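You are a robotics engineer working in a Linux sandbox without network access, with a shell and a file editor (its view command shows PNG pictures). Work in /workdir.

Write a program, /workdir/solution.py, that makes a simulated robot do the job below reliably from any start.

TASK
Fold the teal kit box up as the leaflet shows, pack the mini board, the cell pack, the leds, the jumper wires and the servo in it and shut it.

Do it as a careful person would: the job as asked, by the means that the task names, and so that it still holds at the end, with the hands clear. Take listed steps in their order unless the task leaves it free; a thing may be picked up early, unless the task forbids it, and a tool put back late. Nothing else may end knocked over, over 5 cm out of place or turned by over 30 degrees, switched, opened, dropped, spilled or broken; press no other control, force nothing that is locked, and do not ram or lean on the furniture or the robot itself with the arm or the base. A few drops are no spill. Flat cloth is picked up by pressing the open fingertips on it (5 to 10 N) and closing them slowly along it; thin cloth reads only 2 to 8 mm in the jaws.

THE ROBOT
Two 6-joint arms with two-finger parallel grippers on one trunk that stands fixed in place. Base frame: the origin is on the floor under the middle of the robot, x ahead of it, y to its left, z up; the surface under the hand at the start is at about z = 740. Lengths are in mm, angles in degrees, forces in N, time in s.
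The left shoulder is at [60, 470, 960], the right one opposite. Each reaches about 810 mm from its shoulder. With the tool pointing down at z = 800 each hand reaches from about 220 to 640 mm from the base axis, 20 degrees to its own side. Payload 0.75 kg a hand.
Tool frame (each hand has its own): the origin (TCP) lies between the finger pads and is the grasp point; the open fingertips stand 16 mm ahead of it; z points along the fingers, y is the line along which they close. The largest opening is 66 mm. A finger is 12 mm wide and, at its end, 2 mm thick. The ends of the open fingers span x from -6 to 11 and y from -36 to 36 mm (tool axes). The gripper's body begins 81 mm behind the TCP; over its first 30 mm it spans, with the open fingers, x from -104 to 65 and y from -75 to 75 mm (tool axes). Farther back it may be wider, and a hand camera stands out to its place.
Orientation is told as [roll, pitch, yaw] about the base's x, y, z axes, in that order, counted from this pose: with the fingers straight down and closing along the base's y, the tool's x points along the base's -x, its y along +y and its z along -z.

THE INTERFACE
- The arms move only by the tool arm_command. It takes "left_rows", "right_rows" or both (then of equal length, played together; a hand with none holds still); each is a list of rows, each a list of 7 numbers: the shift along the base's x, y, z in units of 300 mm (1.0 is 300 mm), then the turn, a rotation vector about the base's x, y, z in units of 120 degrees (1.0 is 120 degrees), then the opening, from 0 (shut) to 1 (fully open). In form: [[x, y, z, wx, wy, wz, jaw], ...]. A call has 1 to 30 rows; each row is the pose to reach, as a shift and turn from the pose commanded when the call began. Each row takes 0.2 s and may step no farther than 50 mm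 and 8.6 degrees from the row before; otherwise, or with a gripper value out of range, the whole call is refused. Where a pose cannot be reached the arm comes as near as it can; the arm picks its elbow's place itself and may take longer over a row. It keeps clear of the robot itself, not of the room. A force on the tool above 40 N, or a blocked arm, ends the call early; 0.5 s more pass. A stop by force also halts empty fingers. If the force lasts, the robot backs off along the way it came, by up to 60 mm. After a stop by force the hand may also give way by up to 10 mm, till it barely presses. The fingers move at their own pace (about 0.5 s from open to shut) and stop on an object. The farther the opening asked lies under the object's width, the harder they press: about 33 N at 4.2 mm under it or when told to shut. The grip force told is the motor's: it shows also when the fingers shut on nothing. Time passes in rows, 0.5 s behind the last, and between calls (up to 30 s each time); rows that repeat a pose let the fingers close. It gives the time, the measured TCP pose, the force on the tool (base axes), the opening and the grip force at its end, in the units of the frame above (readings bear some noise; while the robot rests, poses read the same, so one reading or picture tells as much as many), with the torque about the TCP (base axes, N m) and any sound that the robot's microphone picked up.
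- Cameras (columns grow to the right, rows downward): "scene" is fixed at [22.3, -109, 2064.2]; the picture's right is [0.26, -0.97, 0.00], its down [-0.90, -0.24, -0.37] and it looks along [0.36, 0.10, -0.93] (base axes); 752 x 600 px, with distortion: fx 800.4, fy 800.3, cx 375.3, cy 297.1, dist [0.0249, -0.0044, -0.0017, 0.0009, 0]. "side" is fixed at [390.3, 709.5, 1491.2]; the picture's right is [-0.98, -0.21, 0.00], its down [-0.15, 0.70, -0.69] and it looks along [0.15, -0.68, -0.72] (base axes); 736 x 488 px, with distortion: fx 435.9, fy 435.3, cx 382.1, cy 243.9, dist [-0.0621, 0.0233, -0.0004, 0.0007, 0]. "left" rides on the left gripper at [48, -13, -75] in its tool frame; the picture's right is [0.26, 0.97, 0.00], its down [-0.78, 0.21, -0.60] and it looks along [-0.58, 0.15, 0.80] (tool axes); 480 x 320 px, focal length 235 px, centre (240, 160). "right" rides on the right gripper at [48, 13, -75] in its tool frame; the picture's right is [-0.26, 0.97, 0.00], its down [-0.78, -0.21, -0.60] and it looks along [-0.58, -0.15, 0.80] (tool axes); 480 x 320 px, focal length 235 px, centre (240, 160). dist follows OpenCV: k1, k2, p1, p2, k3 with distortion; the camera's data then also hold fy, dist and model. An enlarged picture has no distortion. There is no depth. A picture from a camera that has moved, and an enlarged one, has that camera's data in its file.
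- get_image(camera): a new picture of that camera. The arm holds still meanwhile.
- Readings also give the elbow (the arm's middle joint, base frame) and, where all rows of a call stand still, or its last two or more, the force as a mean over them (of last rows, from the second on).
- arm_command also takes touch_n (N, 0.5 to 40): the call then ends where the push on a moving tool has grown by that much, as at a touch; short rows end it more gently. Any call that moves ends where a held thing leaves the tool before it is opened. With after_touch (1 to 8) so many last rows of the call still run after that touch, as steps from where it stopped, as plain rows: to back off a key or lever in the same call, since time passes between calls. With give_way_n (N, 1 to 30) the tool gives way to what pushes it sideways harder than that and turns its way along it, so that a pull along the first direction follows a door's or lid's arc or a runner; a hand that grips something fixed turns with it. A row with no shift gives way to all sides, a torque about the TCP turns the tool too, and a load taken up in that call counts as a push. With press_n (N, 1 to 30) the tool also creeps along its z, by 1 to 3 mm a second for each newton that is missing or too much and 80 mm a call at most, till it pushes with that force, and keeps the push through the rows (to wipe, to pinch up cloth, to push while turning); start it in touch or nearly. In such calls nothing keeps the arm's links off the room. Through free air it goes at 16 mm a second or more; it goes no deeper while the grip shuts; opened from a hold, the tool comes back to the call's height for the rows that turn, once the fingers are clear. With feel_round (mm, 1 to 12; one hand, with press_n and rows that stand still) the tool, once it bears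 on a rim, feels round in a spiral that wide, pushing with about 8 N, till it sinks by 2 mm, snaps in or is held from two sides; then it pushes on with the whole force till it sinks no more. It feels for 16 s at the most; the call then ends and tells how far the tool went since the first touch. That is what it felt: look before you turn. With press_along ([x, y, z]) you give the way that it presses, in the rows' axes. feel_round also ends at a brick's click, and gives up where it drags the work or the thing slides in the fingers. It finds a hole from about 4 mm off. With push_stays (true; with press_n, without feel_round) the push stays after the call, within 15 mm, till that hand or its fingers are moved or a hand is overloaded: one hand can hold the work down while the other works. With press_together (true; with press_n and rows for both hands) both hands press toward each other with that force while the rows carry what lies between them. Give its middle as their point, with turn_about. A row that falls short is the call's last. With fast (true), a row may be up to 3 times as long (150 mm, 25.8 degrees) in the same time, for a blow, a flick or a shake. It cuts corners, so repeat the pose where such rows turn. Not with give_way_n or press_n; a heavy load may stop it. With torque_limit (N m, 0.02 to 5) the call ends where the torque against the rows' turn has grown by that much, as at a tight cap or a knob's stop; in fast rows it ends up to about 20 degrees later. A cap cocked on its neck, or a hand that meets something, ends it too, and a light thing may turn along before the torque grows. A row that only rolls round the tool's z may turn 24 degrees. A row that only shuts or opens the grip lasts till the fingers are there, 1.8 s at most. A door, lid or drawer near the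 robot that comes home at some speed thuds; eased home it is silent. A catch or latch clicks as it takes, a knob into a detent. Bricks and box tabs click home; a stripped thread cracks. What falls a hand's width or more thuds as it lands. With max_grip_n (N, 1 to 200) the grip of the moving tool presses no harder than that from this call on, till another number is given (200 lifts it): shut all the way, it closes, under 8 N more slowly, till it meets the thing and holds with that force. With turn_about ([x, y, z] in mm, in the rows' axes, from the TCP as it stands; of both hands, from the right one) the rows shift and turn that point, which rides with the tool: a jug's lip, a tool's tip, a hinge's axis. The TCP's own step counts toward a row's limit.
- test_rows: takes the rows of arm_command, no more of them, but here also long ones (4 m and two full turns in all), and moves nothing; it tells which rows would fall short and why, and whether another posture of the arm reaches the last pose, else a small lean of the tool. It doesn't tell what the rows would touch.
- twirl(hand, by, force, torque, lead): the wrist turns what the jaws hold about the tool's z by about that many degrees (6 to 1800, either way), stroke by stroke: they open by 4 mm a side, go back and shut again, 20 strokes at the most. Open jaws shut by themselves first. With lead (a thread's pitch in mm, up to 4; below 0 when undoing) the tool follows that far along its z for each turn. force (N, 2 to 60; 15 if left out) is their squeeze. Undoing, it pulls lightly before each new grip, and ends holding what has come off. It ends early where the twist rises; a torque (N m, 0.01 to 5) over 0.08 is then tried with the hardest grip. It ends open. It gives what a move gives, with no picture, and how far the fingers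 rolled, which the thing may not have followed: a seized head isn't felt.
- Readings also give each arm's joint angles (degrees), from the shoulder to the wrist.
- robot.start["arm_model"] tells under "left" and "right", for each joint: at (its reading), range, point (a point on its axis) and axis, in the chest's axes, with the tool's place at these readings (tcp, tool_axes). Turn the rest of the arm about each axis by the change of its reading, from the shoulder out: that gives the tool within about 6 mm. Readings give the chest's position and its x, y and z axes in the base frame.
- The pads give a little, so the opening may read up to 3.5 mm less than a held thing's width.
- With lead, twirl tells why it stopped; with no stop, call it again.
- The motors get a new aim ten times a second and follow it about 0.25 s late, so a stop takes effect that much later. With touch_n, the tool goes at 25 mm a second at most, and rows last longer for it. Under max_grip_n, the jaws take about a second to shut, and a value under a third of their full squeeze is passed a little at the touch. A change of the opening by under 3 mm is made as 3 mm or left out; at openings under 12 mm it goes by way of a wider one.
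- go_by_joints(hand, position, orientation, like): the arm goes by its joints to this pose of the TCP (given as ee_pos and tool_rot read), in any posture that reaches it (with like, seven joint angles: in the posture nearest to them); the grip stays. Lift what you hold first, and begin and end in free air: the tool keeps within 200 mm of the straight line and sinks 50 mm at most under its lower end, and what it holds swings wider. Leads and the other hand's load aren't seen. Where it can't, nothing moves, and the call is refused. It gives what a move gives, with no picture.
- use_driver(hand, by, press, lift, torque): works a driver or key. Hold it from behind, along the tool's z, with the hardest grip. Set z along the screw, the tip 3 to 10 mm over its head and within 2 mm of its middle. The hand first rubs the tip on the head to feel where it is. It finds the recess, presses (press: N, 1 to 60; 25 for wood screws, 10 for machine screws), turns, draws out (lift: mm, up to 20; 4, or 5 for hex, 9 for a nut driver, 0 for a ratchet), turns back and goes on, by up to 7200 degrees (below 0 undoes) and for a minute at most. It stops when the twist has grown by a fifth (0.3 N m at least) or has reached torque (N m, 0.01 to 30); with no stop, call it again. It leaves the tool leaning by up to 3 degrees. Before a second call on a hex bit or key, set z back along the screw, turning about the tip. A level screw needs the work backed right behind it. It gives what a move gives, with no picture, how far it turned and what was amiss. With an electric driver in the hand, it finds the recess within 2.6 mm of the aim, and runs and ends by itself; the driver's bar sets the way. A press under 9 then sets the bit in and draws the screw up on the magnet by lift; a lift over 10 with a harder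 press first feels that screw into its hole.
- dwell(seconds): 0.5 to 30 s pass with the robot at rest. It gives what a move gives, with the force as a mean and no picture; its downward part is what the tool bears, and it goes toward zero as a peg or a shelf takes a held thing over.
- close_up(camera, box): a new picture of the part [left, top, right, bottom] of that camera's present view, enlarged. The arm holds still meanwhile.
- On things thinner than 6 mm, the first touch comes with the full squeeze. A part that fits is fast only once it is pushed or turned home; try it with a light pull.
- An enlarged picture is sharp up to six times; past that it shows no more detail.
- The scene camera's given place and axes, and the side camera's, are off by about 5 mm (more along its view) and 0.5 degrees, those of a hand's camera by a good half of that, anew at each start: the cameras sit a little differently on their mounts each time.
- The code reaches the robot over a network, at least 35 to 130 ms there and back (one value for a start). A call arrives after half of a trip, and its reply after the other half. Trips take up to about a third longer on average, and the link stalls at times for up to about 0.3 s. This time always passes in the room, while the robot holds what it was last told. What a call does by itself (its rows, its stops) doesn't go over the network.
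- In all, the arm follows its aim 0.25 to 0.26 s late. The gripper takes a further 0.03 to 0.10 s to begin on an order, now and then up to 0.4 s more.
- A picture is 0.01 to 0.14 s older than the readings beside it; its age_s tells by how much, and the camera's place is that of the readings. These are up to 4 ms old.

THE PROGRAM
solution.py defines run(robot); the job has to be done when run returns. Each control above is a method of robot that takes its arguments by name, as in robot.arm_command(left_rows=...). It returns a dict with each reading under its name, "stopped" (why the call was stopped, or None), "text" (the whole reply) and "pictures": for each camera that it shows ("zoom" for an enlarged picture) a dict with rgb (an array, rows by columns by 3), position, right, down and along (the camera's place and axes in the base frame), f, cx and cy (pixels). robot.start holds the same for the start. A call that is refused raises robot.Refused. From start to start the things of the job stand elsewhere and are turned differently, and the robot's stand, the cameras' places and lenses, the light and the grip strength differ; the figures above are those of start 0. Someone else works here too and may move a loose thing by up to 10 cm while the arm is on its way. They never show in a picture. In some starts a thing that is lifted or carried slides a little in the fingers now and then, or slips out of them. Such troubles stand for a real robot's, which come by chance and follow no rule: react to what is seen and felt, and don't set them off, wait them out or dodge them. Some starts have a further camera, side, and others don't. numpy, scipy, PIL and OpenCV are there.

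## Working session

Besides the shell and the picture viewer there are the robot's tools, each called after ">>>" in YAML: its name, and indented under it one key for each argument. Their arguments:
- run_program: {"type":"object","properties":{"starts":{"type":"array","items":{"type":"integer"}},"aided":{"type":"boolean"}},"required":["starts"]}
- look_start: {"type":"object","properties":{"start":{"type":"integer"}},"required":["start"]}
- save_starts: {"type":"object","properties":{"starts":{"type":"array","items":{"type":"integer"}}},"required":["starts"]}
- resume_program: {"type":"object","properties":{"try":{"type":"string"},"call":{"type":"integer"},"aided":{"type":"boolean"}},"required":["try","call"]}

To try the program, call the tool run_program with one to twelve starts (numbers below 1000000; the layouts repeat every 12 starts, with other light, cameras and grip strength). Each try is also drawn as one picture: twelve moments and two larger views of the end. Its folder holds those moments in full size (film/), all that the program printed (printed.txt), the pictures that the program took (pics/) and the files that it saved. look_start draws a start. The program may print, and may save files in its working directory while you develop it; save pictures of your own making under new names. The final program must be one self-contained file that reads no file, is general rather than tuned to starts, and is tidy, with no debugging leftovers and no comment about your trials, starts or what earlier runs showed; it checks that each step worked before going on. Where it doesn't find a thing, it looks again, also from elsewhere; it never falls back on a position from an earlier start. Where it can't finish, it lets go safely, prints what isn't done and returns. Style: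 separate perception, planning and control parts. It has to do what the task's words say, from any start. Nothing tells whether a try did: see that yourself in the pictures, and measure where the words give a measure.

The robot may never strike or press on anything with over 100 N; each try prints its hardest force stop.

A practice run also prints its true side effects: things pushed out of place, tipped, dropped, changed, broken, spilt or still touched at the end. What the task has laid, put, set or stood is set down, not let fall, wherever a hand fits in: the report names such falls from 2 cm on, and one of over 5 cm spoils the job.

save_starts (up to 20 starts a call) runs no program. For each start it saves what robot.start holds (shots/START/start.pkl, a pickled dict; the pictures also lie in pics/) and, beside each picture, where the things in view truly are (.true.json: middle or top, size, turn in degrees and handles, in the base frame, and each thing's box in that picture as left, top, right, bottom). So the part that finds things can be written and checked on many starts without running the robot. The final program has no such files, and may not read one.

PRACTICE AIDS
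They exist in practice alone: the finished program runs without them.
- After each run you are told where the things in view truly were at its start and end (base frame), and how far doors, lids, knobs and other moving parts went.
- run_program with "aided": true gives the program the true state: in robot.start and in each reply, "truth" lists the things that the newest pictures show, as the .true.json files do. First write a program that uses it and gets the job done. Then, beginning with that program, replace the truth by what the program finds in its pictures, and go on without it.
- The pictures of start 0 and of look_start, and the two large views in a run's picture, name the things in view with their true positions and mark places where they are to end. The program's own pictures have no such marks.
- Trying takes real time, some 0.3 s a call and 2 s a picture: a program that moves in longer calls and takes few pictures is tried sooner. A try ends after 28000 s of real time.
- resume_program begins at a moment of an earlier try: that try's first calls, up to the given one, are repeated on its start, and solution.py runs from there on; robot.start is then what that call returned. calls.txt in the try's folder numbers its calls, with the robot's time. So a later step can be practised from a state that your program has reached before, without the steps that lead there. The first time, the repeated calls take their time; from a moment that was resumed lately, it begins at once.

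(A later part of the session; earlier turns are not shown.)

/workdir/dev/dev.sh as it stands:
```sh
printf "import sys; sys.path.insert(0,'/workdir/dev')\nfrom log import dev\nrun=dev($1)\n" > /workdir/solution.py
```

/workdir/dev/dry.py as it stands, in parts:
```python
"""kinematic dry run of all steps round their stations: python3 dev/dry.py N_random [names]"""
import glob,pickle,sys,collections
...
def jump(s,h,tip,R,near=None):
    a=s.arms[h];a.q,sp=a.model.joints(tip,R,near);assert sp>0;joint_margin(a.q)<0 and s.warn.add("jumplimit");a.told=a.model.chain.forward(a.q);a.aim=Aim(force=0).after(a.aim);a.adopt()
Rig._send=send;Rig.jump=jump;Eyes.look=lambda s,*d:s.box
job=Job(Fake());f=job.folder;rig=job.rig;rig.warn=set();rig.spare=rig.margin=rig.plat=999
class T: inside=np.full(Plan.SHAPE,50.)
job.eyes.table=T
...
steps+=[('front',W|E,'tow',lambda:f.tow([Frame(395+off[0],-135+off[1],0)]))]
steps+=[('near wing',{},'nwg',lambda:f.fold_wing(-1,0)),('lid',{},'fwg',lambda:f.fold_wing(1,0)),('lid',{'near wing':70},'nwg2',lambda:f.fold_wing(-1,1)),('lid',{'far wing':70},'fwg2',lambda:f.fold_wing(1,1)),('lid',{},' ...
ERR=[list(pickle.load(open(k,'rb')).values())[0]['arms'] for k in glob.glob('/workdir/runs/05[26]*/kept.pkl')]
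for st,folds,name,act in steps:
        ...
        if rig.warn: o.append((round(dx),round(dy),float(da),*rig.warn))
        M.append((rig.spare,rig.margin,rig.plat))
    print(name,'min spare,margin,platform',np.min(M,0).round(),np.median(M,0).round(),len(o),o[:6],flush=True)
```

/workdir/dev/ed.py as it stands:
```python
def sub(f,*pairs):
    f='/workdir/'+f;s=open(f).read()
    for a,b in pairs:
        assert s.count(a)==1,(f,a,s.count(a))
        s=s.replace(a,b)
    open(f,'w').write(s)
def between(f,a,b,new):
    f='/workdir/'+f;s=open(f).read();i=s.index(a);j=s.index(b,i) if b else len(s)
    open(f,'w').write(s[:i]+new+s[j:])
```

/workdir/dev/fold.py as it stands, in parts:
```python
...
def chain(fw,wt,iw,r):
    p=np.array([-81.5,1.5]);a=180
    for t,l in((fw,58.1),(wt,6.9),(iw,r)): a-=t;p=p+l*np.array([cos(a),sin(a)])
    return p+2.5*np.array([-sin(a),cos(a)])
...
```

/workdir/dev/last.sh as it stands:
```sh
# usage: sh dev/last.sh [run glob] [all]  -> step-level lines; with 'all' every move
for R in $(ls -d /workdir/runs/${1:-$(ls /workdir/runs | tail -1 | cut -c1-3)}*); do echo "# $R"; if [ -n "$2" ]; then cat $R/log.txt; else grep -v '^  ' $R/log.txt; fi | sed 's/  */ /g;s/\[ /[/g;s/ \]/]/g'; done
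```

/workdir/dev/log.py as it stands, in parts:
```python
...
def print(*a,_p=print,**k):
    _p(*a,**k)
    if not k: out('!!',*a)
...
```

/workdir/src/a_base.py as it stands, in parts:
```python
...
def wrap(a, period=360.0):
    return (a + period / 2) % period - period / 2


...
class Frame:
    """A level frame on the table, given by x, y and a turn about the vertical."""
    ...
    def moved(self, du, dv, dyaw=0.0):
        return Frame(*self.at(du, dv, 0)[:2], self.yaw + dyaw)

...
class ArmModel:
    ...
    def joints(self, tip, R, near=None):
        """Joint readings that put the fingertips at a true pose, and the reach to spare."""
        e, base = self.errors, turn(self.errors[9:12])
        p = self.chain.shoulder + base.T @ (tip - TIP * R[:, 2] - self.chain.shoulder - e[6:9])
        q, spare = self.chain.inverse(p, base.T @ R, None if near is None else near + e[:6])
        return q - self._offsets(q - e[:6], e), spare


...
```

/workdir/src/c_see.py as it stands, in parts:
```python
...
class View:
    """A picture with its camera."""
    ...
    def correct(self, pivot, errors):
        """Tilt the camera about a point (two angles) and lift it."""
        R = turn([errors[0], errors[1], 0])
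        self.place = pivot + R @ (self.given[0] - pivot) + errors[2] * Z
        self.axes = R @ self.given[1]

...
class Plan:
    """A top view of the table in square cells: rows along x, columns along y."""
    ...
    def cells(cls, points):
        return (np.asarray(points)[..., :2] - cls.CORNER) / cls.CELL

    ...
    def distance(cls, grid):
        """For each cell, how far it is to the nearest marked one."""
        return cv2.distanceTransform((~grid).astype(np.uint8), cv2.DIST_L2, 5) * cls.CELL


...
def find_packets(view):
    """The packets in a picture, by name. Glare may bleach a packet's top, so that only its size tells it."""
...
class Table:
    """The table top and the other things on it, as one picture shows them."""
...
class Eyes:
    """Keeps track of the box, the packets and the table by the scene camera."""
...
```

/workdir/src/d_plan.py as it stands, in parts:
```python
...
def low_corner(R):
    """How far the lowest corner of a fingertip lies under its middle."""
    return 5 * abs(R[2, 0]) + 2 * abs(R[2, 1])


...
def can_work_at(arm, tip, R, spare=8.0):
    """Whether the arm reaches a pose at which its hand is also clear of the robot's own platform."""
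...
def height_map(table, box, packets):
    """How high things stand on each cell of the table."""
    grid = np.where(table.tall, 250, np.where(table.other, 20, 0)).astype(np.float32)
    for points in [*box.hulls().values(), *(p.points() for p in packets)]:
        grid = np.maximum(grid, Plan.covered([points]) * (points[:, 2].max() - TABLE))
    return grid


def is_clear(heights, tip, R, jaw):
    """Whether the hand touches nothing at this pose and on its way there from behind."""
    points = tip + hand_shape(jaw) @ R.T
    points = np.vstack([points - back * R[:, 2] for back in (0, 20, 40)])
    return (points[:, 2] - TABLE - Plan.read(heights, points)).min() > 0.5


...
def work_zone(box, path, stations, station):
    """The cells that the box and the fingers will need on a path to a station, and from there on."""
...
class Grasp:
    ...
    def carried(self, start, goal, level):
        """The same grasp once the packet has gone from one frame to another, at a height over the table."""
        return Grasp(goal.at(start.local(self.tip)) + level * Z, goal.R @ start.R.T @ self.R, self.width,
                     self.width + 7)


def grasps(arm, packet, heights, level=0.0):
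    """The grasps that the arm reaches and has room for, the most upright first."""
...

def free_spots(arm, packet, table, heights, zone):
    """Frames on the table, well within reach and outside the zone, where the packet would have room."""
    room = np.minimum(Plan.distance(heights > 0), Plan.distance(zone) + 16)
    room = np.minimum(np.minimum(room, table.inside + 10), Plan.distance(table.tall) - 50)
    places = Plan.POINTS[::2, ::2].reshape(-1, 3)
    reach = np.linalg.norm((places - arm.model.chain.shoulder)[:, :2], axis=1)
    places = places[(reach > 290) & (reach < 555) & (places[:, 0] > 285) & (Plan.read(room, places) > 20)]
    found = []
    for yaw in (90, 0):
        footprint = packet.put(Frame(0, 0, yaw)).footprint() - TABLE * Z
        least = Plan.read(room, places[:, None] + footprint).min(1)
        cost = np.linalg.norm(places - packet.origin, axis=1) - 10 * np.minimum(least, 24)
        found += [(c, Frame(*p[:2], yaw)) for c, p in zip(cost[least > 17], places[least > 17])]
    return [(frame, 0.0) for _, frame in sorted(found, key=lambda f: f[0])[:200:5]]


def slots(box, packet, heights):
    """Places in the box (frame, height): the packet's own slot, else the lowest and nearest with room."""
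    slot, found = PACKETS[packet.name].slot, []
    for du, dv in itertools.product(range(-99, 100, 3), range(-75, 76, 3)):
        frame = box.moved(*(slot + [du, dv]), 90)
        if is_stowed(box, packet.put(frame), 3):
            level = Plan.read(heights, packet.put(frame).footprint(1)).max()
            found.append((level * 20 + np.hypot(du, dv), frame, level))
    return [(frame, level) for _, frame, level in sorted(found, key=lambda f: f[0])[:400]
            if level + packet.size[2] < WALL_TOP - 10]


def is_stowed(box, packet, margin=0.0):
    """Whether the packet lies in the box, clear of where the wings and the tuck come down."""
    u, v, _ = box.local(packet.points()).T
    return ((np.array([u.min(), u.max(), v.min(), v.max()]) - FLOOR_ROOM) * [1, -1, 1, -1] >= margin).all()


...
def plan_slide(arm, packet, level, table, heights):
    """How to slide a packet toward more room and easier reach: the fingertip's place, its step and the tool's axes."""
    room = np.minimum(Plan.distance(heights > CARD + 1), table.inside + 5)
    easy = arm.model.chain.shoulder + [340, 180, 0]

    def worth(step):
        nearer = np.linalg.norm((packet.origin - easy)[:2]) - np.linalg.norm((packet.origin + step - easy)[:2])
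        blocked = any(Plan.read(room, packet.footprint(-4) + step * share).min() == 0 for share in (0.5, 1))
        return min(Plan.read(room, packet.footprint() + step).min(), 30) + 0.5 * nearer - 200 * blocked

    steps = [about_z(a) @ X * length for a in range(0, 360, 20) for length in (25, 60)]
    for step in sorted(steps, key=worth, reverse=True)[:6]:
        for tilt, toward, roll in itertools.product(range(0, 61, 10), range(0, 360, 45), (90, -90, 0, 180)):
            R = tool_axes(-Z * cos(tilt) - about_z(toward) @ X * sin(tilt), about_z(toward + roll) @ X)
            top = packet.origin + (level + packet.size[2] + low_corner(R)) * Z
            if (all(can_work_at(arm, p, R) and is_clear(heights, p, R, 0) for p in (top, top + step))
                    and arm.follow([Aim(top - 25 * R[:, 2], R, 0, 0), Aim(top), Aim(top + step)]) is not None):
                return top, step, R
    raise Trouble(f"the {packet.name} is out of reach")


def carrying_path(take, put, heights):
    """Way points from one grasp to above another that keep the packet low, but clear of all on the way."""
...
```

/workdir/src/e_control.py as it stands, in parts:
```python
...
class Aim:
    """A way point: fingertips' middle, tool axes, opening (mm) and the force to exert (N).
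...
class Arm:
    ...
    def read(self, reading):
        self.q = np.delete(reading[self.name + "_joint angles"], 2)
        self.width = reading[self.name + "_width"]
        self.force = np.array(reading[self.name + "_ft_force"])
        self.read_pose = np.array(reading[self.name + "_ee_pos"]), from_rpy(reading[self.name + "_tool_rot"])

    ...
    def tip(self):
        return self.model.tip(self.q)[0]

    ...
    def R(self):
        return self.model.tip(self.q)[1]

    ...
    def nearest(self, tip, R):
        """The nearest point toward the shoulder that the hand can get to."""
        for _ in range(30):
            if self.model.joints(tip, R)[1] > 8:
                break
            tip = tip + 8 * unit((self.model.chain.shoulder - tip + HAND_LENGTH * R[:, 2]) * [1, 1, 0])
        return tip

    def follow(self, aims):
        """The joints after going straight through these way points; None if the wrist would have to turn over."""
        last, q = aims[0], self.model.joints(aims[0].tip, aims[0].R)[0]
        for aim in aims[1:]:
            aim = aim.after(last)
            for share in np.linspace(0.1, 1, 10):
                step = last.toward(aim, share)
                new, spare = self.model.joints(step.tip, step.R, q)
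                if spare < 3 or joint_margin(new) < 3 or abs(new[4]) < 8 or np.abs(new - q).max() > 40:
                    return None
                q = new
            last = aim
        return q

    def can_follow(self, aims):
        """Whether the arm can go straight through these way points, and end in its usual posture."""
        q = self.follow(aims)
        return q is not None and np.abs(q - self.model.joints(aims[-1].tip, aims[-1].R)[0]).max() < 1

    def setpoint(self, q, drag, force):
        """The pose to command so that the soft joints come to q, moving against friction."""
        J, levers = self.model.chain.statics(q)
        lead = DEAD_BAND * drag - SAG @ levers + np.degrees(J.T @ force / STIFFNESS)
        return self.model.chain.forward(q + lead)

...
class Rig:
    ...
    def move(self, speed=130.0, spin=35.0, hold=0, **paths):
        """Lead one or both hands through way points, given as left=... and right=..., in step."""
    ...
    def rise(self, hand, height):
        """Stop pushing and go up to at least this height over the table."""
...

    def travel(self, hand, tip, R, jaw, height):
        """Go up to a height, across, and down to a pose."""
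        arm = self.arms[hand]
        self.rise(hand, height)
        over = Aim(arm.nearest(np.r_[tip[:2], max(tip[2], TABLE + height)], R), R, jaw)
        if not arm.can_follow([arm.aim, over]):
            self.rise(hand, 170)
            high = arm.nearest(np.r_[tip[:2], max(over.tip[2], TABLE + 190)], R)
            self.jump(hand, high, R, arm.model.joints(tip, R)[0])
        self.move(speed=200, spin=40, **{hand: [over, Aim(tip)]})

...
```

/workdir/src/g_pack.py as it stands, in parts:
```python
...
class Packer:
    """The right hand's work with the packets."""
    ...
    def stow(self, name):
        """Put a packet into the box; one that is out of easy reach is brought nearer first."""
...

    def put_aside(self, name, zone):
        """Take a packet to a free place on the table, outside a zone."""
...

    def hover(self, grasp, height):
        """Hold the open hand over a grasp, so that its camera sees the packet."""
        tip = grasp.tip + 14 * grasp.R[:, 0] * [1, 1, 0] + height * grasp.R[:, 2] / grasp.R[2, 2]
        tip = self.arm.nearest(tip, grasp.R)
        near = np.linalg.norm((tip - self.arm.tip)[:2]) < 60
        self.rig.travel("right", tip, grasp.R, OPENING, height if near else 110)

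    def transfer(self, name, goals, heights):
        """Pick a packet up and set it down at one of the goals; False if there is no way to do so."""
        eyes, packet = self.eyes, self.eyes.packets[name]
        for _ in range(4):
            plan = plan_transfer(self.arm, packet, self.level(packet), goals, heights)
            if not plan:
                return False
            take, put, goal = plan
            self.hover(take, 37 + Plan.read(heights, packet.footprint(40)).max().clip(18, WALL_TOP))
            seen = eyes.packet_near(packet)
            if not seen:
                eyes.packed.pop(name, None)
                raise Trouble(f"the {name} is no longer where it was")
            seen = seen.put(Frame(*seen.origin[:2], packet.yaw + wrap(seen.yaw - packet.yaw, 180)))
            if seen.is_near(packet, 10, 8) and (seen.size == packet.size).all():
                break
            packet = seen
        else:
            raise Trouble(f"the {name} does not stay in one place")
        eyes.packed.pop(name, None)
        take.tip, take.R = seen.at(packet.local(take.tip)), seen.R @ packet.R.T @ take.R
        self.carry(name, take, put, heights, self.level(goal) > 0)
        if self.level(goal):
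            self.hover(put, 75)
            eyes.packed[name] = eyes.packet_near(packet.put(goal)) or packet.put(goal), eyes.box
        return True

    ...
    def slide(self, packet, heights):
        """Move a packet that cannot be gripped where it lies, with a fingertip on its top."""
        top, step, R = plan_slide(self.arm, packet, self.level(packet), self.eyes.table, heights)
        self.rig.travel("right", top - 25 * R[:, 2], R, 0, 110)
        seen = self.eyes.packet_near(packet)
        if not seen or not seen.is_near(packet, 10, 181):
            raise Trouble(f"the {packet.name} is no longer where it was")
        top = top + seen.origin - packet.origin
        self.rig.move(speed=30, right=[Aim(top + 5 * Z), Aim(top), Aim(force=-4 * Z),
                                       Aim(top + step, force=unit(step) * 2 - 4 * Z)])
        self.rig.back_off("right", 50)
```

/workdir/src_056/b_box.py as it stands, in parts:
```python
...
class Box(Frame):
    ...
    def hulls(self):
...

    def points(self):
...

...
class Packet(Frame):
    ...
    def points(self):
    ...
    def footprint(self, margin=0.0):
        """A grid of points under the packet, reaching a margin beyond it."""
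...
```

```bash
cd /workdir; sh dev/last.sh "" all | cut -c1-150 | sed 's/STOP:.*/STOP/; s/pinch_inner_wall:/p/' | head -40
```

```text
# /workdir/runs/063_start159
== 87 put the mini board aside (sim 92 real 5)
 88 slide:112 R -228,-159,41 e -2,-1,-2 F 1,-0,2 | box(419,-11,0 y15 t0) 
 hand sees mini board [-2.4 5.2] 0 [72. 44. 17.]
 90 slide:117 R -190,-180,21 e -4,5,2 F -8,2,15 | 
 91 slide:119 R -173,-185,67 e -1,-1,-1 F -1,-1,-2 | 
 92 take:100 R -172,-184,166 e 0,-0,-4 F -0,-0,-3 | 
 94 look [410.7 -17.6] 14.8 q0.92 err [-0.4 0.5 -0.] 
== 96 put the mini board aside (sim 109 real 12)
 97 hover:35 R -199,-196,57 e -3,-2,-3 F 1,0,2 | 
 hand sees mini board [-0.9 2.4] -1 [72. 44. 17.]
 99 carry:74 R -189,-182,2 e -2,-1,-3 F -0,-1,3 | 
 100 carry:75 R -186,-180,7 e -1,-0,-1 F -1,-1,-2 | 
 101 carry:76 R -186,-179,7 e -1,1,-1 F -1,1,-0 w43.2 | 
 102 carry:79 R -182,-216,36 e -3,-0,-2 F 3,2,-3 w43.2 | 
 103 set_down:93 R -182,-217,14 e -2,-1,-3 F 1,-0,2 w43.2 | 
 104 set_down:96 R -180,-215,6 e -2,-0,1 F -6,-3,13 w43.2 | 
 105 set_down:97 R -179,-215,4 e -0,-0,-1 F -3,-1,2 | 
 106 set_down:98 R -180,-218,66 e -1,-2,-1 F -1,-1,-4 | 
 107 take:100 R -180,-218,169 e -0,-3,-1 F -0,0,-3 | 
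 109 look [410.7 -17.6] 14.8 q0.92 err [-0.4 0.4 -0.] 
== 111 move the box for the near wall (sim 128 real 21)
 112 press:24 L -0,201,97 e -0,1,-3 F -2,5,2 | 
 113 look [410.6 -17.6] 14.8 q0.91 err [-0.4 0.5 -0.] 
 114 press:28 L -1,200,13 e -1,0,-2 F 0,-1,2 | 
 115 press:29 L 0,200,5 e 0,-0,3 F -1,3,20 | 
 116 press:24 R -1,-172,101 e -1,2,1 F -6,-2,1 | 
 117 look [411.2 -18.3] 14.8 q0.89 err [0.2 -0.2 -0.] 
 118 press:28 R -1,-171,14 e -1,3,-1 F 1,0,2 | 
 119 press:29 R -2,-171,5 e -2,3,2 F -4,-2,18 | 
 120 look [411.3 -18.2] 14.8 q0.89 err [0.2 -0.2 -0.] 
 121 drag:75 L 56,185,5 e -2,-2,-0 F -8,7,13 R -39,-175,5 e -0,-3,1 F 7,-1,7 | 
 122 drag:80 L 56,185,5 e -4,-4,-0 F -5,-1,9 R -39,-174,5 e -1,-7,0 F -3,-4,15 | 
 123 drag:80 L 58,186,5 e -3,-5,-0 F -3,-3,7 R -38,-174,5 e -1,-10,0 F -7,-7,22 | 
 124 look [420. -24.9] 3.7 q0.92 err [8.9 -6.8 -11.1] 
 125 drag:75 L 24,201,5 e -1,-0,0 F -8,3,12 R -24,-170,5 e -0,-2,1 F 8,-1,8 | 
 126 look [420.2 -24.6] 1.2 q0.90 err [9.1 -6.5 -13.7] 
 127 drag:85 L 15,203,93 e -1,1,-2 F -0,0,-3 R -17,-171,94 e -0,0,-1 F -0,0,-2 | 
 128 take:100 L 15,203,168 e -0,1,-2 F -0,0,-3 | 
 130 take:100 R -17,-171,167 e -1,0,-3 F -0,1,-3 | 
```

```bash
cd /workdir; cat > dev/mc.py <<'E'
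"""planning test: packets displaced by up to 100 mm; python3 dev/mc.py N seed"""
import sys,json,time;sys.argv,A=['x','0','none'],sys.argv
exec(open('/workdir/dev/dry.py').read())
def pic(f):
    j=json.load(open(f[:-4]+'.json'));j['rgb']=cv2.imread(f)[...,::-1].copy();return j
e=job.eyes;P=job.packer;rng=np.random.default_rng(int(A[2]))
Eyes.packet_near=lambda s,p:p;Packer.holds=lambda s,g:True
_pt=plan_transfer;_ps=plan_slide;last={}
def plan_transfer(arm,packet,*a):
    r=_pt(arm,packet,*a)
    if r: last['to']=r[2];last['tilt']=round(np.degrees(np.arccos(-r[0].R[2,2])))
    return r
def plan_slide(arm,packet,*a):
    r=_ps(arm,packet,*a);last['to']=Frame(*(packet.origin+r[1])[:2],packet.yaw);last['tilt']='slide%d'%np.degrees(np.arccos(-r[2][2,2]));return r
FOLD={n:90 for n in PANELS if 'wall' in n or 'ear' in n or 'wing' in n}|{'back wall':30,'tuck':50}
seen={}
for k in sorted(glob.glob('/workdir/runs/05[26]*/kept.pkl')): seen[int(k.split('start')[1].split('/')[0])%12]=k
for lay,k in sorted(seen.items()):
    K=list(pickle.load(open(k,'rb')).values())[0];v=View(pic(k[:-8]+'pics/003_scene.png'));v.correct(e.pivot,K['errors'])
    for h in HANDS: rig.arms[h].model.errors=K['arms'][h][0]
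    b0=Box(*K['box']);p0=find_packets(v);e.table=Table(v,[*b0.hulls().values(),*(p.points() for p in p0.values())])
    st={n:Frame(*x) for n,x in K['stations'].items()};res=collections.Counter();t0=time.time()
    for i in range(int(A[1])):
        name=list(p0)[i%len(p0)];early=i%2
        e.box=b0 if early else Box(*K['stations']['lid'],FOLD)
        zone=work_zone(b0,[st['near wall']],st,'near wall')
        others={n:p for n,p in p0.items() if n!=name and (early or not Plan.read(zone,p.footprint()).any())}
        H=height_map(e.table,e.box,others.values())
        for _ in range(200):
            a=rng.uniform(0,360);p=p0[name].put(Frame(*(p0[name].origin[:2]+rng.uniform(60,100)*np.array([cos(a),sin(a)])),rng.uniform(0,180)))
            if Plan.read(H,p.footprint(4)).max()==0 and Plan.read(e.table.inside,p.footprint()).min()>0 and (not early or Plan.read(zone,p.footprint()).any()): break
        else: continue
        e.packets=others|{name:p};e.packed={};tr=[];rig.warn=set();rig.plat=999
        for n in range(5):
            for h in HANDS: jump(rig,h,PARKING[h],DOWN)
            try: P.put_aside(name,zone) if early else P.stow(name)
            except Trouble as t: tr.append(str(t));break
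            q=e.packets[name]=p.put(last['to']);tr.append(last['tilt'])
            if (not Plan.read(zone,q.footprint()).any()) if early else is_stowed(e.box,q): break
        else: tr.append('never')
        bad=isinstance(tr[-1],str) and 'slide' not in tr[-1] or rig.warn or rig.plat<190
        res[len(tr) if not bad else 'bad']+=1
        if bad: print('   ',lay,'early' if early else 'late',name,p.origin[:2].round(),round(p.yaw),tr,rig.warn,round(rig.plat))
    print(lay,dict(res),round(time.time()-t0),flush=True)
E
timeout 550 python3 dev/mc.py 20 0
```

```text
0 {2: 3, 1: 15} 4
1 {1: 16, 2: 2} 4
2 {2: 1, 1: 16, 3: 1} 4
3 {1: 16, 2: 2} 4
    4 late jumper wires [711. -52.] 115 ['the jumper wires is out of reach'] set() 999
    4 late jumper wires [712. -34.] 7 ['the jumper wires is out of reach'] set() 999
4 {1: 17, 'bad': 2, 2: 1} 4
5 {1: 15, 2: 1} 3
    6 late cell pack [ 678. -282.] 63 [36, 0] {'jump'} 374
6 {2: 1, 1: 12, 'bad': 1} 4
7 {1: 19, 2: 1} 4
8 {3: 3, 1: 16, 2: 1} 5
9 {1: 16, 2: 2} 4
10 {1: 17, 2: 3} 4
11 {1: 18, 2: 1, 3: 1} 4
```

```bash
cd /workdir; cat > /tmp/e.py <<'E'
import sys; sys.path.insert(0,'/workdir/dev')
from ed import *
sub('src/d_plan.py',('''    for step in sorted(steps, key=worth, reverse=True)[:6]:
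''','''    near_end = min(packet.footprint(-7), key=lambda p: np.linalg.norm(p - easy))
    for step, spot in itertools.product(sorted(steps, key=worth, reverse=True)[:6], (packet.origin, near_end)):
'''),('top = packet.origin + (level + packet.size[2] + low_corner(R)) * Z','top = spot + (level + packet.size[2] + low_corner(R)) * Z'))
E
python3 /tmp/e.py; timeout 570 python3 dev/mc.py 100 1
```

```text
    0 late cell pack [ 712. -269.] 8 ['the right hand cannot reach [ 438. -128.  789.]'] set() 368
    0 late jumper wires [ 742. -183.] 119 ['the jumper wires is out of reach'] set() 999
0 {1: 73, 2: 10, 3: 4, 'bad': 2, 4: 1} 20
1 {1: 84, 2: 6} 16
2 {2: 13, 1: 76, 3: 1} 19
3 {1: 83, 2: 7} 16
    4 late jumper wires [700. -38.] 155 ['the jumper wires is out of reach'] set() 999
    4 late mini board [ 433. -256.] 19 [42, 0] {'jump'} 247
4 {2: 16, 1: 75, 4: 2, 3: 5, 'bad': 2} 23
5 {1: 77, 2: 4} 16
6 {1: 64, 2: 5, 3: 1} 16
    7 late mini board [ 253. -235.] 113 ['the right hand cannot reach [ 306. -284.  823.]'] set() 205
7 {1: 91, 'bad': 1, 2: 8} 17
    8 late jumper wires [ 278. -225.] 115 ['the right hand cannot reach [ 308. -301.  755.]'] set() 235
8 {1: 79, 3: 3, 'bad': 1, 2: 17} 21
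9 {1: 83, 2: 7} 17
10 {1: 90, 2: 10} 19
    11 late jumper wires [ 740. -185.] 52 ['slide50', 42, 0] {'jump'} 339
    11 early jumper wires [ 584. -109.] 113 ['slide19', 'slide9', 'slide9', 'slide9', 'slide9', 'never'] set() 428
    11 late jumper wires [ 730. -171.] 119 ['the jumper wires is out of reach'] set() 999
    11 late jumper wires [669. -52.] 119 ['the jumper wires is out of reach'] set() 999
11 {1: 81, 3: 3, 2: 12, 'bad': 4} 22
```

```bash
cd /workdir; cat > /tmp/e.py <<'E'
import sys; sys.path.insert(0,'/workdir/dev')
from ed import *
sub('dev/dry.py',('    a=s.arms[h];a.q,sp=a.model.joints(tip,R,near)','    s.jumps=getattr(s,"jumps",0)+1;a=s.arms[h];a.q,sp=a.model.joints(tip,R,near)'),('rig.warn=set();rig.spare=rig.margin=rig.plat=999\n        try','rig.warn=set();rig.spare=rig.margin=rig.plat=999;rig.jumps=0\n        try'),('M.append((rig.spare,rig.margin,rig.plat))','M.append((rig.spare,rig.margin,rig.plat,rig.jumps))'),("np.median(M,0).round(),len(o)","np.mean(M,0).round(1),len(o)"))
E
python3 /tmp/e.py; python3 dev/dry.py 24 > /tmp/d1.txt
cat > /tmp/e.py <<'E'
import sys; sys.path.insert(0,'/workdir/dev')
from ed import *
between('src/e_control.py','    def follow(self','        for aim in aims[1:]:','''    def follow(self, aims, near=None):
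        """The joints after going straight through these way points; None if the wrist would have to turn over."""
        last, q = aims[0], self.model.joints(aims[0].tip, aims[0].R, near)[0]
''')
between('src/e_control.py','    def can_follow(self','    def setpoint(','')
between('src/e_control.py','        if not arm.can_follow([arm.aim, over]):','        self.move(speed=200, spin=40, **{hand: [over','''        usual, reached = arm.model.joints(tip, R)[0], arm.follow([arm.aim, over], arm.wanted)
        if reached is None or np.abs(arm.model.joints(tip, R, reached)[0] - usual).max() > 1:
            self.rise(hand, 170)
            self.jump(hand, arm.nearest(np.r_[tip[:2], max(over.tip[2], TABLE + 190)], R), R, usual)
''')
between('src/d_plan.py','def plan_transfer(','def plan_slide(','''def viewing_place(arm, grasp, height):
    """Where the open hand stands over a grasp, so that its camera sees the packet."""
    return arm.nearest(grasp.tip + 14 * grasp.R[:, 0] * [1, 1, 0] + height * grasp.R[:, 2] / grasp.R[2, 2], grasp.R)


def plan_transfer(arm, packet, level, goals, heights):
    """A grasp, the same grasp at a goal, that goal (the first that works) and the place to look from. Else None."""
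    takes = grasps(arm, packet, heights, level)
    clearance = 37 + Plan.read(heights, packet.footprint(40)).max().clip(18, WALL_TOP)
    for (frame, goal_level), take, half_turn in itertools.product(goals, takes, (0, 180)):
        goal = frame.moved(0, 0, half_turn)
        put = take.carried(packet, goal, goal_level - level)
        if (abs(wrap(goal.yaw - packet.yaw)) < 135 and can_work_at(arm, put.tip, put.R)
                and is_clear(heights, put.tip + 2 * Z, put.R, put.jaw - 4)):
            above = viewing_place(arm, take, clearance)
            way = [Aim(above, take.R, 0, 0), Aim(take.tip), *carrying_path(take, put, heights), Aim(put.tip)]
            if arm.follow(way + [Aim(put.tip - 62 * put.R[:, 2])]) is not None:
                return take, put, goal, above
    return None


''')
between('src/g_pack.py','    def hover(self','    def transfer(','''    def hover(self, tip, R):
        near = np.linalg.norm((tip - self.arm.tip)[:2]) < 60
        self.rig.travel("right", tip, R, OPENING, tip[2] - TABLE if near else 110)

''')
sub('src/g_pack.py',('''            take, put, goal = plan
            self.hover(take, 37 + Plan.read(heights, packet.footprint(40)).max().clip(18, WALL_TOP))
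''','''            take, put, goal, above = plan
            self.hover(above, take.R)
'''),('self.hover(put, 75)','self.hover(viewing_place(self.arm, put, 75), put.R)'))
E
python3 /tmp/e.py; python3 dev/dry.py 24 > /tmp/d2.txt; diff /tmp/d1.txt /tmp/d2.txt;  timeout 400 python3 dev/mc.py 100 1
```

```text
20c20
< shut min spare,margin,platform [ 24.   9. 290.   0.] [ 40.3  14.  309.8   0. ] 0 []
---
> shut min spare,margin,platform [ 24.   9. 290.   0.] [8.040e+01 1.760e+01 3.099e+02 2.000e-01] 5 [(6, -8, 3.5, 'left  shut_lid:413'), (-10, -9, 3.5, 'left  shut_lid:413'), (-14, 1, 3.5, 'left  shut_lid:413'), (9, 5, 3.5, 'left  shut_lid:413'), (-12, -7, 3.5, 'left  shut_lid:413')]
    0 late jumper wires [ 742. -183.] 119 ['the jumper wires is out of reach'] set() 999
0 {1: 73, 2: 11, 3: 4, 4: 1, 'bad': 1} 25
1 {1: 84, 2: 6} 20
2 {2: 13, 1: 76, 3: 1} 23
3 {1: 83, 2: 7} 20
    4 late jumper wires [700. -38.] 155 ['the jumper wires is out of reach'] set() 999
    4 late mini board [ 433. -256.] 19 [42, 0] {'jump'} 247
4 {2: 16, 1: 75, 4: 2, 3: 5, 'bad': 2} 28
5 {1: 77, 2: 4} 21
6 {1: 64, 2: 5, 3: 1} 22
7 {1: 91, 2: 9} 25
8 {1: 79, 3: 3, 2: 18} 27
9 {1: 83, 2: 7} 22
10 {1: 90, 2: 10} 24
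    11 early jumper wires [ 584. -109.] 113 ['slide19', 'slide9', 'slide9', 'slide9', 'slide9', 'never'] set() 428
    11 late jumper wires [ 730. -171.] 119 ['the jumper wires is out of reach'] set() 999
    11 late jumper wires [669. -52.] 119 ['the jumper wires is out of reach'] set() 999
11 {1: 81, 3: 4, 2: 12, 'bad': 3} 28
```

```bash
cd /workdir; cat > /tmp/e.py <<'E'
import sys; sys.path.insert(0,'/workdir/dev')
from ed import *
sub('src/e_control.py',('''    def travel(self, hand, tip, R, jaw, height):
        """Go up to a height, across, and down to a pose."""''','''    def travel(self, hand, tip, R, jaw, height, near=None):
        """Go up to a height, across, and down to a pose, in the usual posture or else the one near given joints."""'''),
('''        usual, reached = arm.model.joints(tip, R)[0], arm.follow([arm.aim, over], arm.wanted)
        if reached is None or np.abs(arm.model.joints(tip, R, reached)[0] - usual).max() > 1:
''','''        posture, reached = arm.model.joints(over.tip, R, near)[0], arm.follow([arm.aim, over], arm.wanted)
        if reached is None or np.abs(reached - posture).max() > 1:
'''),(', R), R, usual)',', R), R, posture)'))
sub('src/g_pack.py',('''tip[2] - TABLE if near else 110)''','''tip[2] - TABLE if near else 110, self.arm.model.joints(tip, R)[0])'''),
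('''        self.rig.travel("right", top - 25 * R[:, 2], R, 0, 110)
''','''        self.hover(top - 25 * R[:, 2], R, 0)
'''),('def hover(self, tip, R):','def hover(self, tip, R, jaw=OPENING):'),('tip, R, OPENING, tip[2]','tip, R, jaw, tip[2]'))
sub('src/g_pack.py',('''        near = np.linalg.norm((tip - self.arm.tip)[:2]) < 60
        self.rig.travel("right", tip, R, jaw, tip[2] - TABLE if near else 110, self.arm.model.joints(tip, R)[0])
''','''        height = max(tip[2] - TABLE, 55) if np.linalg.norm((tip - self.arm.tip)[:2]) < 60 else 110
        self.rig.travel("right", tip, R, jaw, height, self.arm.model.joints(tip, R)[0])
'''))
E
python3 /tmp/e.py; python3 dev/dry.py 24 > /tmp/d2.txt; diff /tmp/d1.txt /tmp/d2.txt; cut -c1-150 /tmp/d2.txt;  timeout 400 python3 dev/mc.py 60 2 | grep '^ '; sh dev/dev.sh
```

```text
NW min spare,margin,platform [ 20.   3. 188.   0.] [ 29.7   5.8 219.6   0. ] 0 []
FAR min spare,margin,platform [ 15.   4. 188.   1.] [ 17.5   5.4 221.4   1.5] 0 []
NW2 min spare,margin,platform [ 17.   3. 190.   0.] [ 28.2   7.2 222.4   0. ] 0 []
FAR2 min spare,margin,platform [ 15.   6. 206.   0.] [ 20.1   7.  233.5   0. ] 0 []
near back ear min spare,margin,platform [113.  25. 172.   0.] [135.9  28.3 196.    0. ] 0 []
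far back ear min spare,margin,platform [ 24.   8. 286.   0.] [ 54.5  16.1 303.1   0. ] 0 []
near front ear min spare,margin,platform [ 91.  21. 185.   0.] [118.8  25.6 206.2   0. ] 0 []
far front ear min spare,margin,platform [ 42.  13. 286.   0.] [ 72.3  19.7 306.1   0. ] 0 []
sq min spare,margin,platform [ 73.  21. 211.   0.] [ 96.7  24.2 227.9   0. ] 0 []
WT min spare,margin,platform [ 26.   4. 279.   0.] [ 45.1   8.7 295.8   0. ] 0 []
front min spare,margin,platform [ 78.  11. 224.   0.] [ 97.6  18.8 240.3   0. ] 0 []
front2 min spare,margin,platform [ 78.  11. 223.   0.] [ 97.6  18.8 238.9   0. ] 0 []
tow min spare,margin,platform [ 91.  28. 300.   0.] [116.7  32.2 317.3   0. ] 0 []
nwg min spare,margin,platform [ 26.   3. 166.   0.] [ 37.1   5.7 207.2   0. ] 1 [(-18, -9, 3.5, 'left  fold_over:152')]
fwg min spare,margin,platform [ 13.   5. 199.   0.] [ 18.1   5.6 229.9   0.5] 0 []
nwg2 min spare,margin,platform [ 28.   3. 167.   0.] [ 43.3   7.4 198.    0. ] 0 []
fwg2 min spare,margin,platform [ 28.   6. 199.   0.] [ 40.5  10.8 229.9   0.5] 0 []
TK min spare,margin,platform [ 45.   9. 233.   0.] [ 59.7  12.4 265.2   0.5] 0 []
BW min spare,margin,platform [ 39.  26. 293.   0.] [ 56.7  30.7 310.7   0. ] 0 []
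shut min spare,margin,platform [ 24.   9. 290.   0.] [ 40.3  14.  309.8   0. ] 0 []
shut2 min spare,margin,platform [ 24.   9. 290.   0.] [ 40.3  14.  310.8   0. ] 0 []
    0 late jumper wires [ 755. -248.] 110 ['the jumper wires is out of reach'] set() 999
    0 late jumper wires [ 757. -162.] 53 ['the jumper wires is out of reach'] set() 999
    4 late jumper wires [706. -50.] 30 ['the jumper wires is out of reach'] set() 999
    4 late jumper wires [712. -36.] 172 ['the jumper wires is out of reach'] set() 999
    11 late jumper wires [ 729. -147.] 113 ['the jumper wires is out of reach'] set() 999
    11 late jumper wires [735. -93.] 6 ['the jumper wires is out of reach'] set() 999
    11 early jumper wires [ 610. -117.] 112 ['slide19', 'slide9', 'slide9', 'slide9', 'slide9', 'never'] set() 429
    11 early jumper wires [ 573. -118.] 110 ['slide9', 'slide9', 'slide9', 'slide9', 'slide9', 'never'] set() 438
```

```bash
cd /workdir; cat > /tmp/t.py <<'E'
import sys;sys.argv=['x','0','0']
exec(open('/workdir/dev/mc.py').read().split('for lay,k in sorted')[0])
ims=[]
for lay,k in sorted(seen.items()):
    K=list(pickle.load(open(k,'rb')).values())[0];v=View(pic(k[:-8]+'pics/003_scene.png'));v.correct(e.pivot,K['errors'])
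    b0=Box(*K['box']);p0=find_packets(v);e.table=Table(v,[*b0.hulls().values(),*(p.points() for p in p0.values())])
    st={n:Frame(*x) for n,x in K['stations'].items()};zone=work_zone(b0,[st['near wall']],st,'near wall')
    H=height_map(e.table,b0,[p for n,p in p0.items()])
    im=np.zeros(Plan.SHAPE+(3,),np.uint8);im[e.table.top]=(60,90,120);im[zone]=(0,80,0);im[H>0]=(200,200,0);im[H>10]=(255,255,255);im[H>100]=(0,0,255)
    fs=free_spots(rig.right,p0['mini board'],e.table,H,zone);print(lay,len(fs),end='; ')
    for f,_ in fs: i,j=Plan.cells(f.origin).round().astype(int);im[i,j]=(255,0,255)
    ims.append(cv2.resize(im[20:200,40:310][::-1,::-1],None,fx=1.7,fy=1.7,interpolation=0))
cv2.imwrite('/tmp/a.png',np.vstack([np.hstack(ims[i:i+3]) for i in range(0,12,3)]))
E
python3 /tmp/t.py
```

```text
0 40; 1 27; 2 40; 3 40; 4 40; 5 36; 6 40; 7 22; 8 16; 9 40; 10 24; 11 28; 
```

View /tmp/a.png

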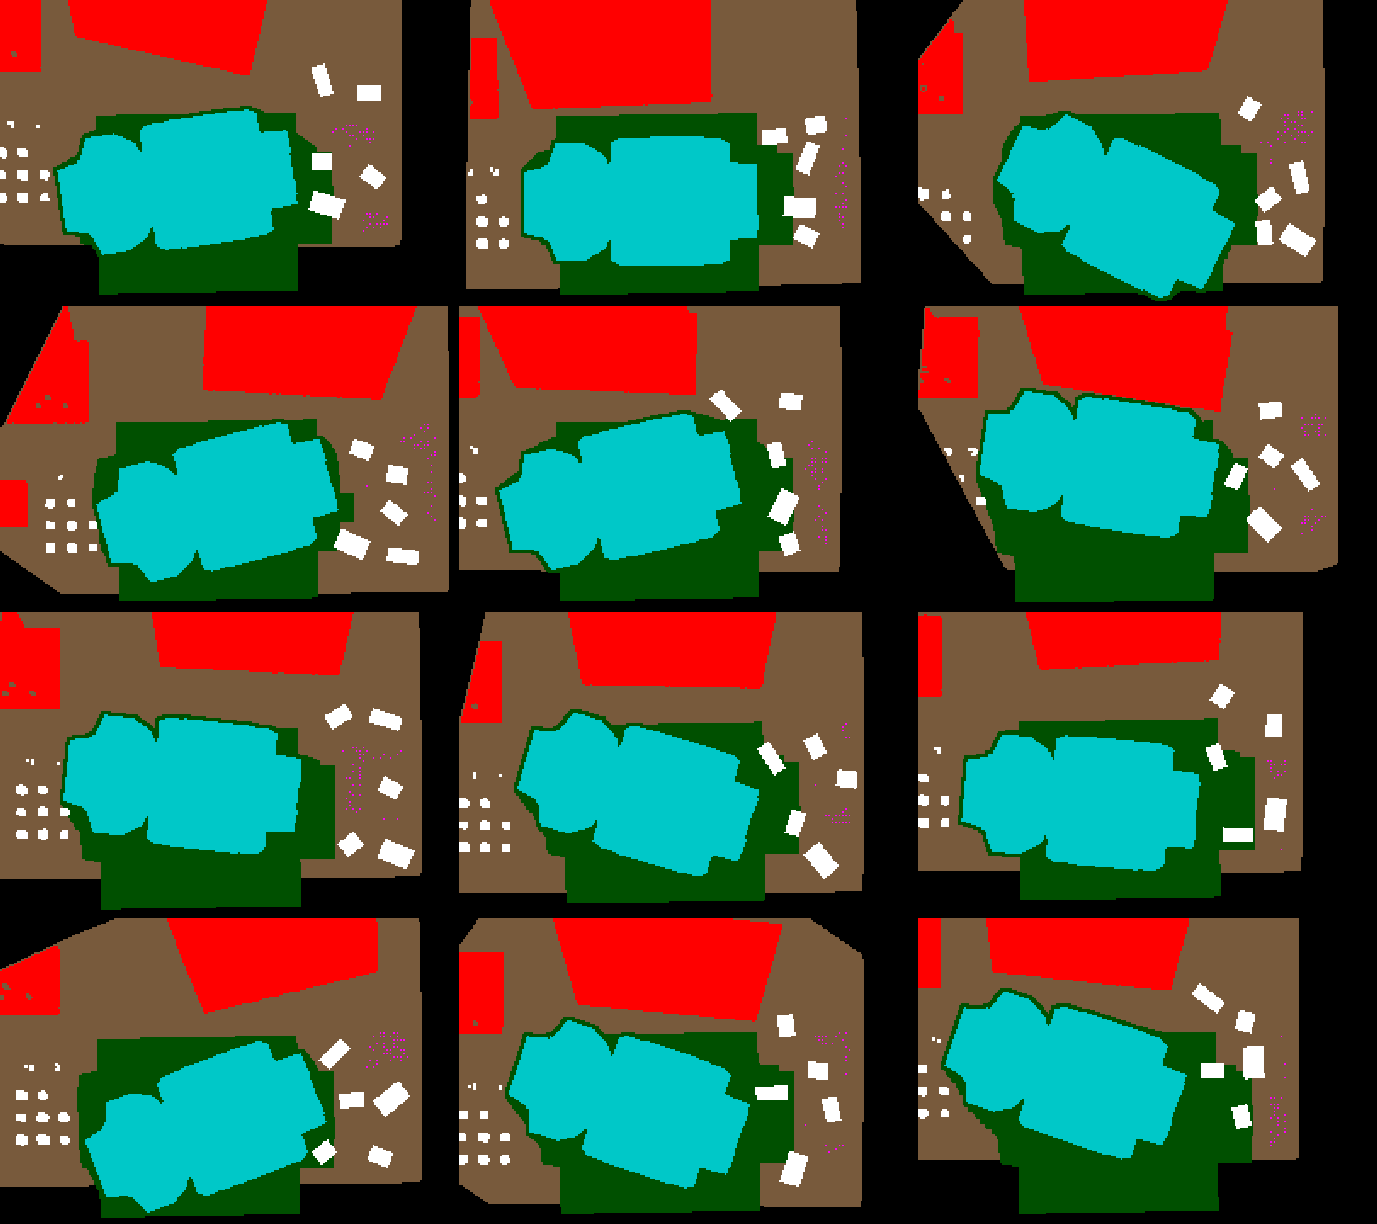

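```bash
cd /workdir; cat > /tmp/e.py <<'E'
import sys; sys.path.insert(0,'/workdir/dev')
from ed import *
between('src/d_plan.py','def free_spots(','def slots(','''def free_spots(arm, packet, table, heights, zone):
    """Frames on the table outside the zone where the packet has room; the near, roomy and easily reached first."""
    room = np.minimum(Plan.distance(heights > 0), Plan.distance(zone) + 7)
    room[~zone] = np.minimum(Plan.distance(heights > 0), Plan.distance(zone) + 16)[~zone]
    room = np.minimum(np.minimum(room, table.inside + 10 * table.top), Plan.distance(table.tall) - 50)
    places = Plan.POINTS[::2, ::2].reshape(-1, 3)
    reach = np.linalg.norm((places - arm.model.chain.shoulder)[:, :2], axis=1)
    usable = (reach > 290) & (reach < 640) & (places[:, 0] > 285) & (Plan.read(room, places) > 20)
    places, beyond, found = places[usable], np.maximum(reach[usable] - 555, 0), []
    for yaw in (90, 0):
        footprint = packet.put(Frame(0, 0, yaw)).footprint() - TABLE * Z
        least = Plan.read(room, places[:, None] + footprint).min(1)
        cost = np.linalg.norm(places - packet.origin, axis=1) - 10 * np.minimum(least, 24) + 300 * (least < 17)
        found += [(c, Frame(*p[:2], yaw)) for c, p in zip((cost + 20 * beyond)[least > 10], places[least > 10])]
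    return [(frame, 0.0) for _, frame in sorted(found, key=lambda f: f[0])[:900:5]]


''')
sub('src/d_plan.py',('''    room = np.minimum(Plan.distance(heights > 0), Plan.distance(zone) + 7)
    room[~zone] = np.minimum(Plan.distance(heights > 0), Plan.distance(zone) + 16)[~zone]
    room = np.minimum(np.minimum(room, table.inside + 10 * table.top), Plan.distance(table.tall) - 50)
''','''    room = np.min([Plan.distance(heights > 0), Plan.distance(zone) + 16 * ~zone, table.inside + 10 * table.top,
                   Plan.distance(table.tall) - 50], 0)
'''))
E
python3 /tmp/e.py; timeout 500 python3 dev/mc.py 60 2 | grep -v 'out of reach'
```

```text
0 {1: 44, 2: 5, 'bad': 2, 3: 2} 16
1 {2: 8, 1: 46} 15
2 {2: 6, 1: 47, 3: 1} 15
3 {1: 46, 2: 6, 3: 1} 15
4 {1: 52, 'bad': 2, 2: 6} 15
5 {1: 45, 2: 3} 13
6 {1: 39, 2: 3} 12
7 {1: 55, 3: 1, 2: 4} 14
8 {1: 54, 3: 1, 2: 5} 15
9 {1: 53, 2: 1} 13
    10 early leds [ 587. -148.] 132 [42] {'jump'} 377
10 {3: 4, 1: 50, 2: 5, 'bad': 1} 18
    11 early jumper wires [ 610. -117.] 112 ['slide19', 'slide9', 'slide9', 'slide9', 'slide9', 'never'] set() 429
    11 early jumper wires [ 573. -118.] 110 ['slide9', 'slide9', 'slide9', 'slide9', 'slide9', 'never'] set() 438
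11 {2: 6, 1: 47, 3: 1, 'bad': 4, 4: 2} 18
```

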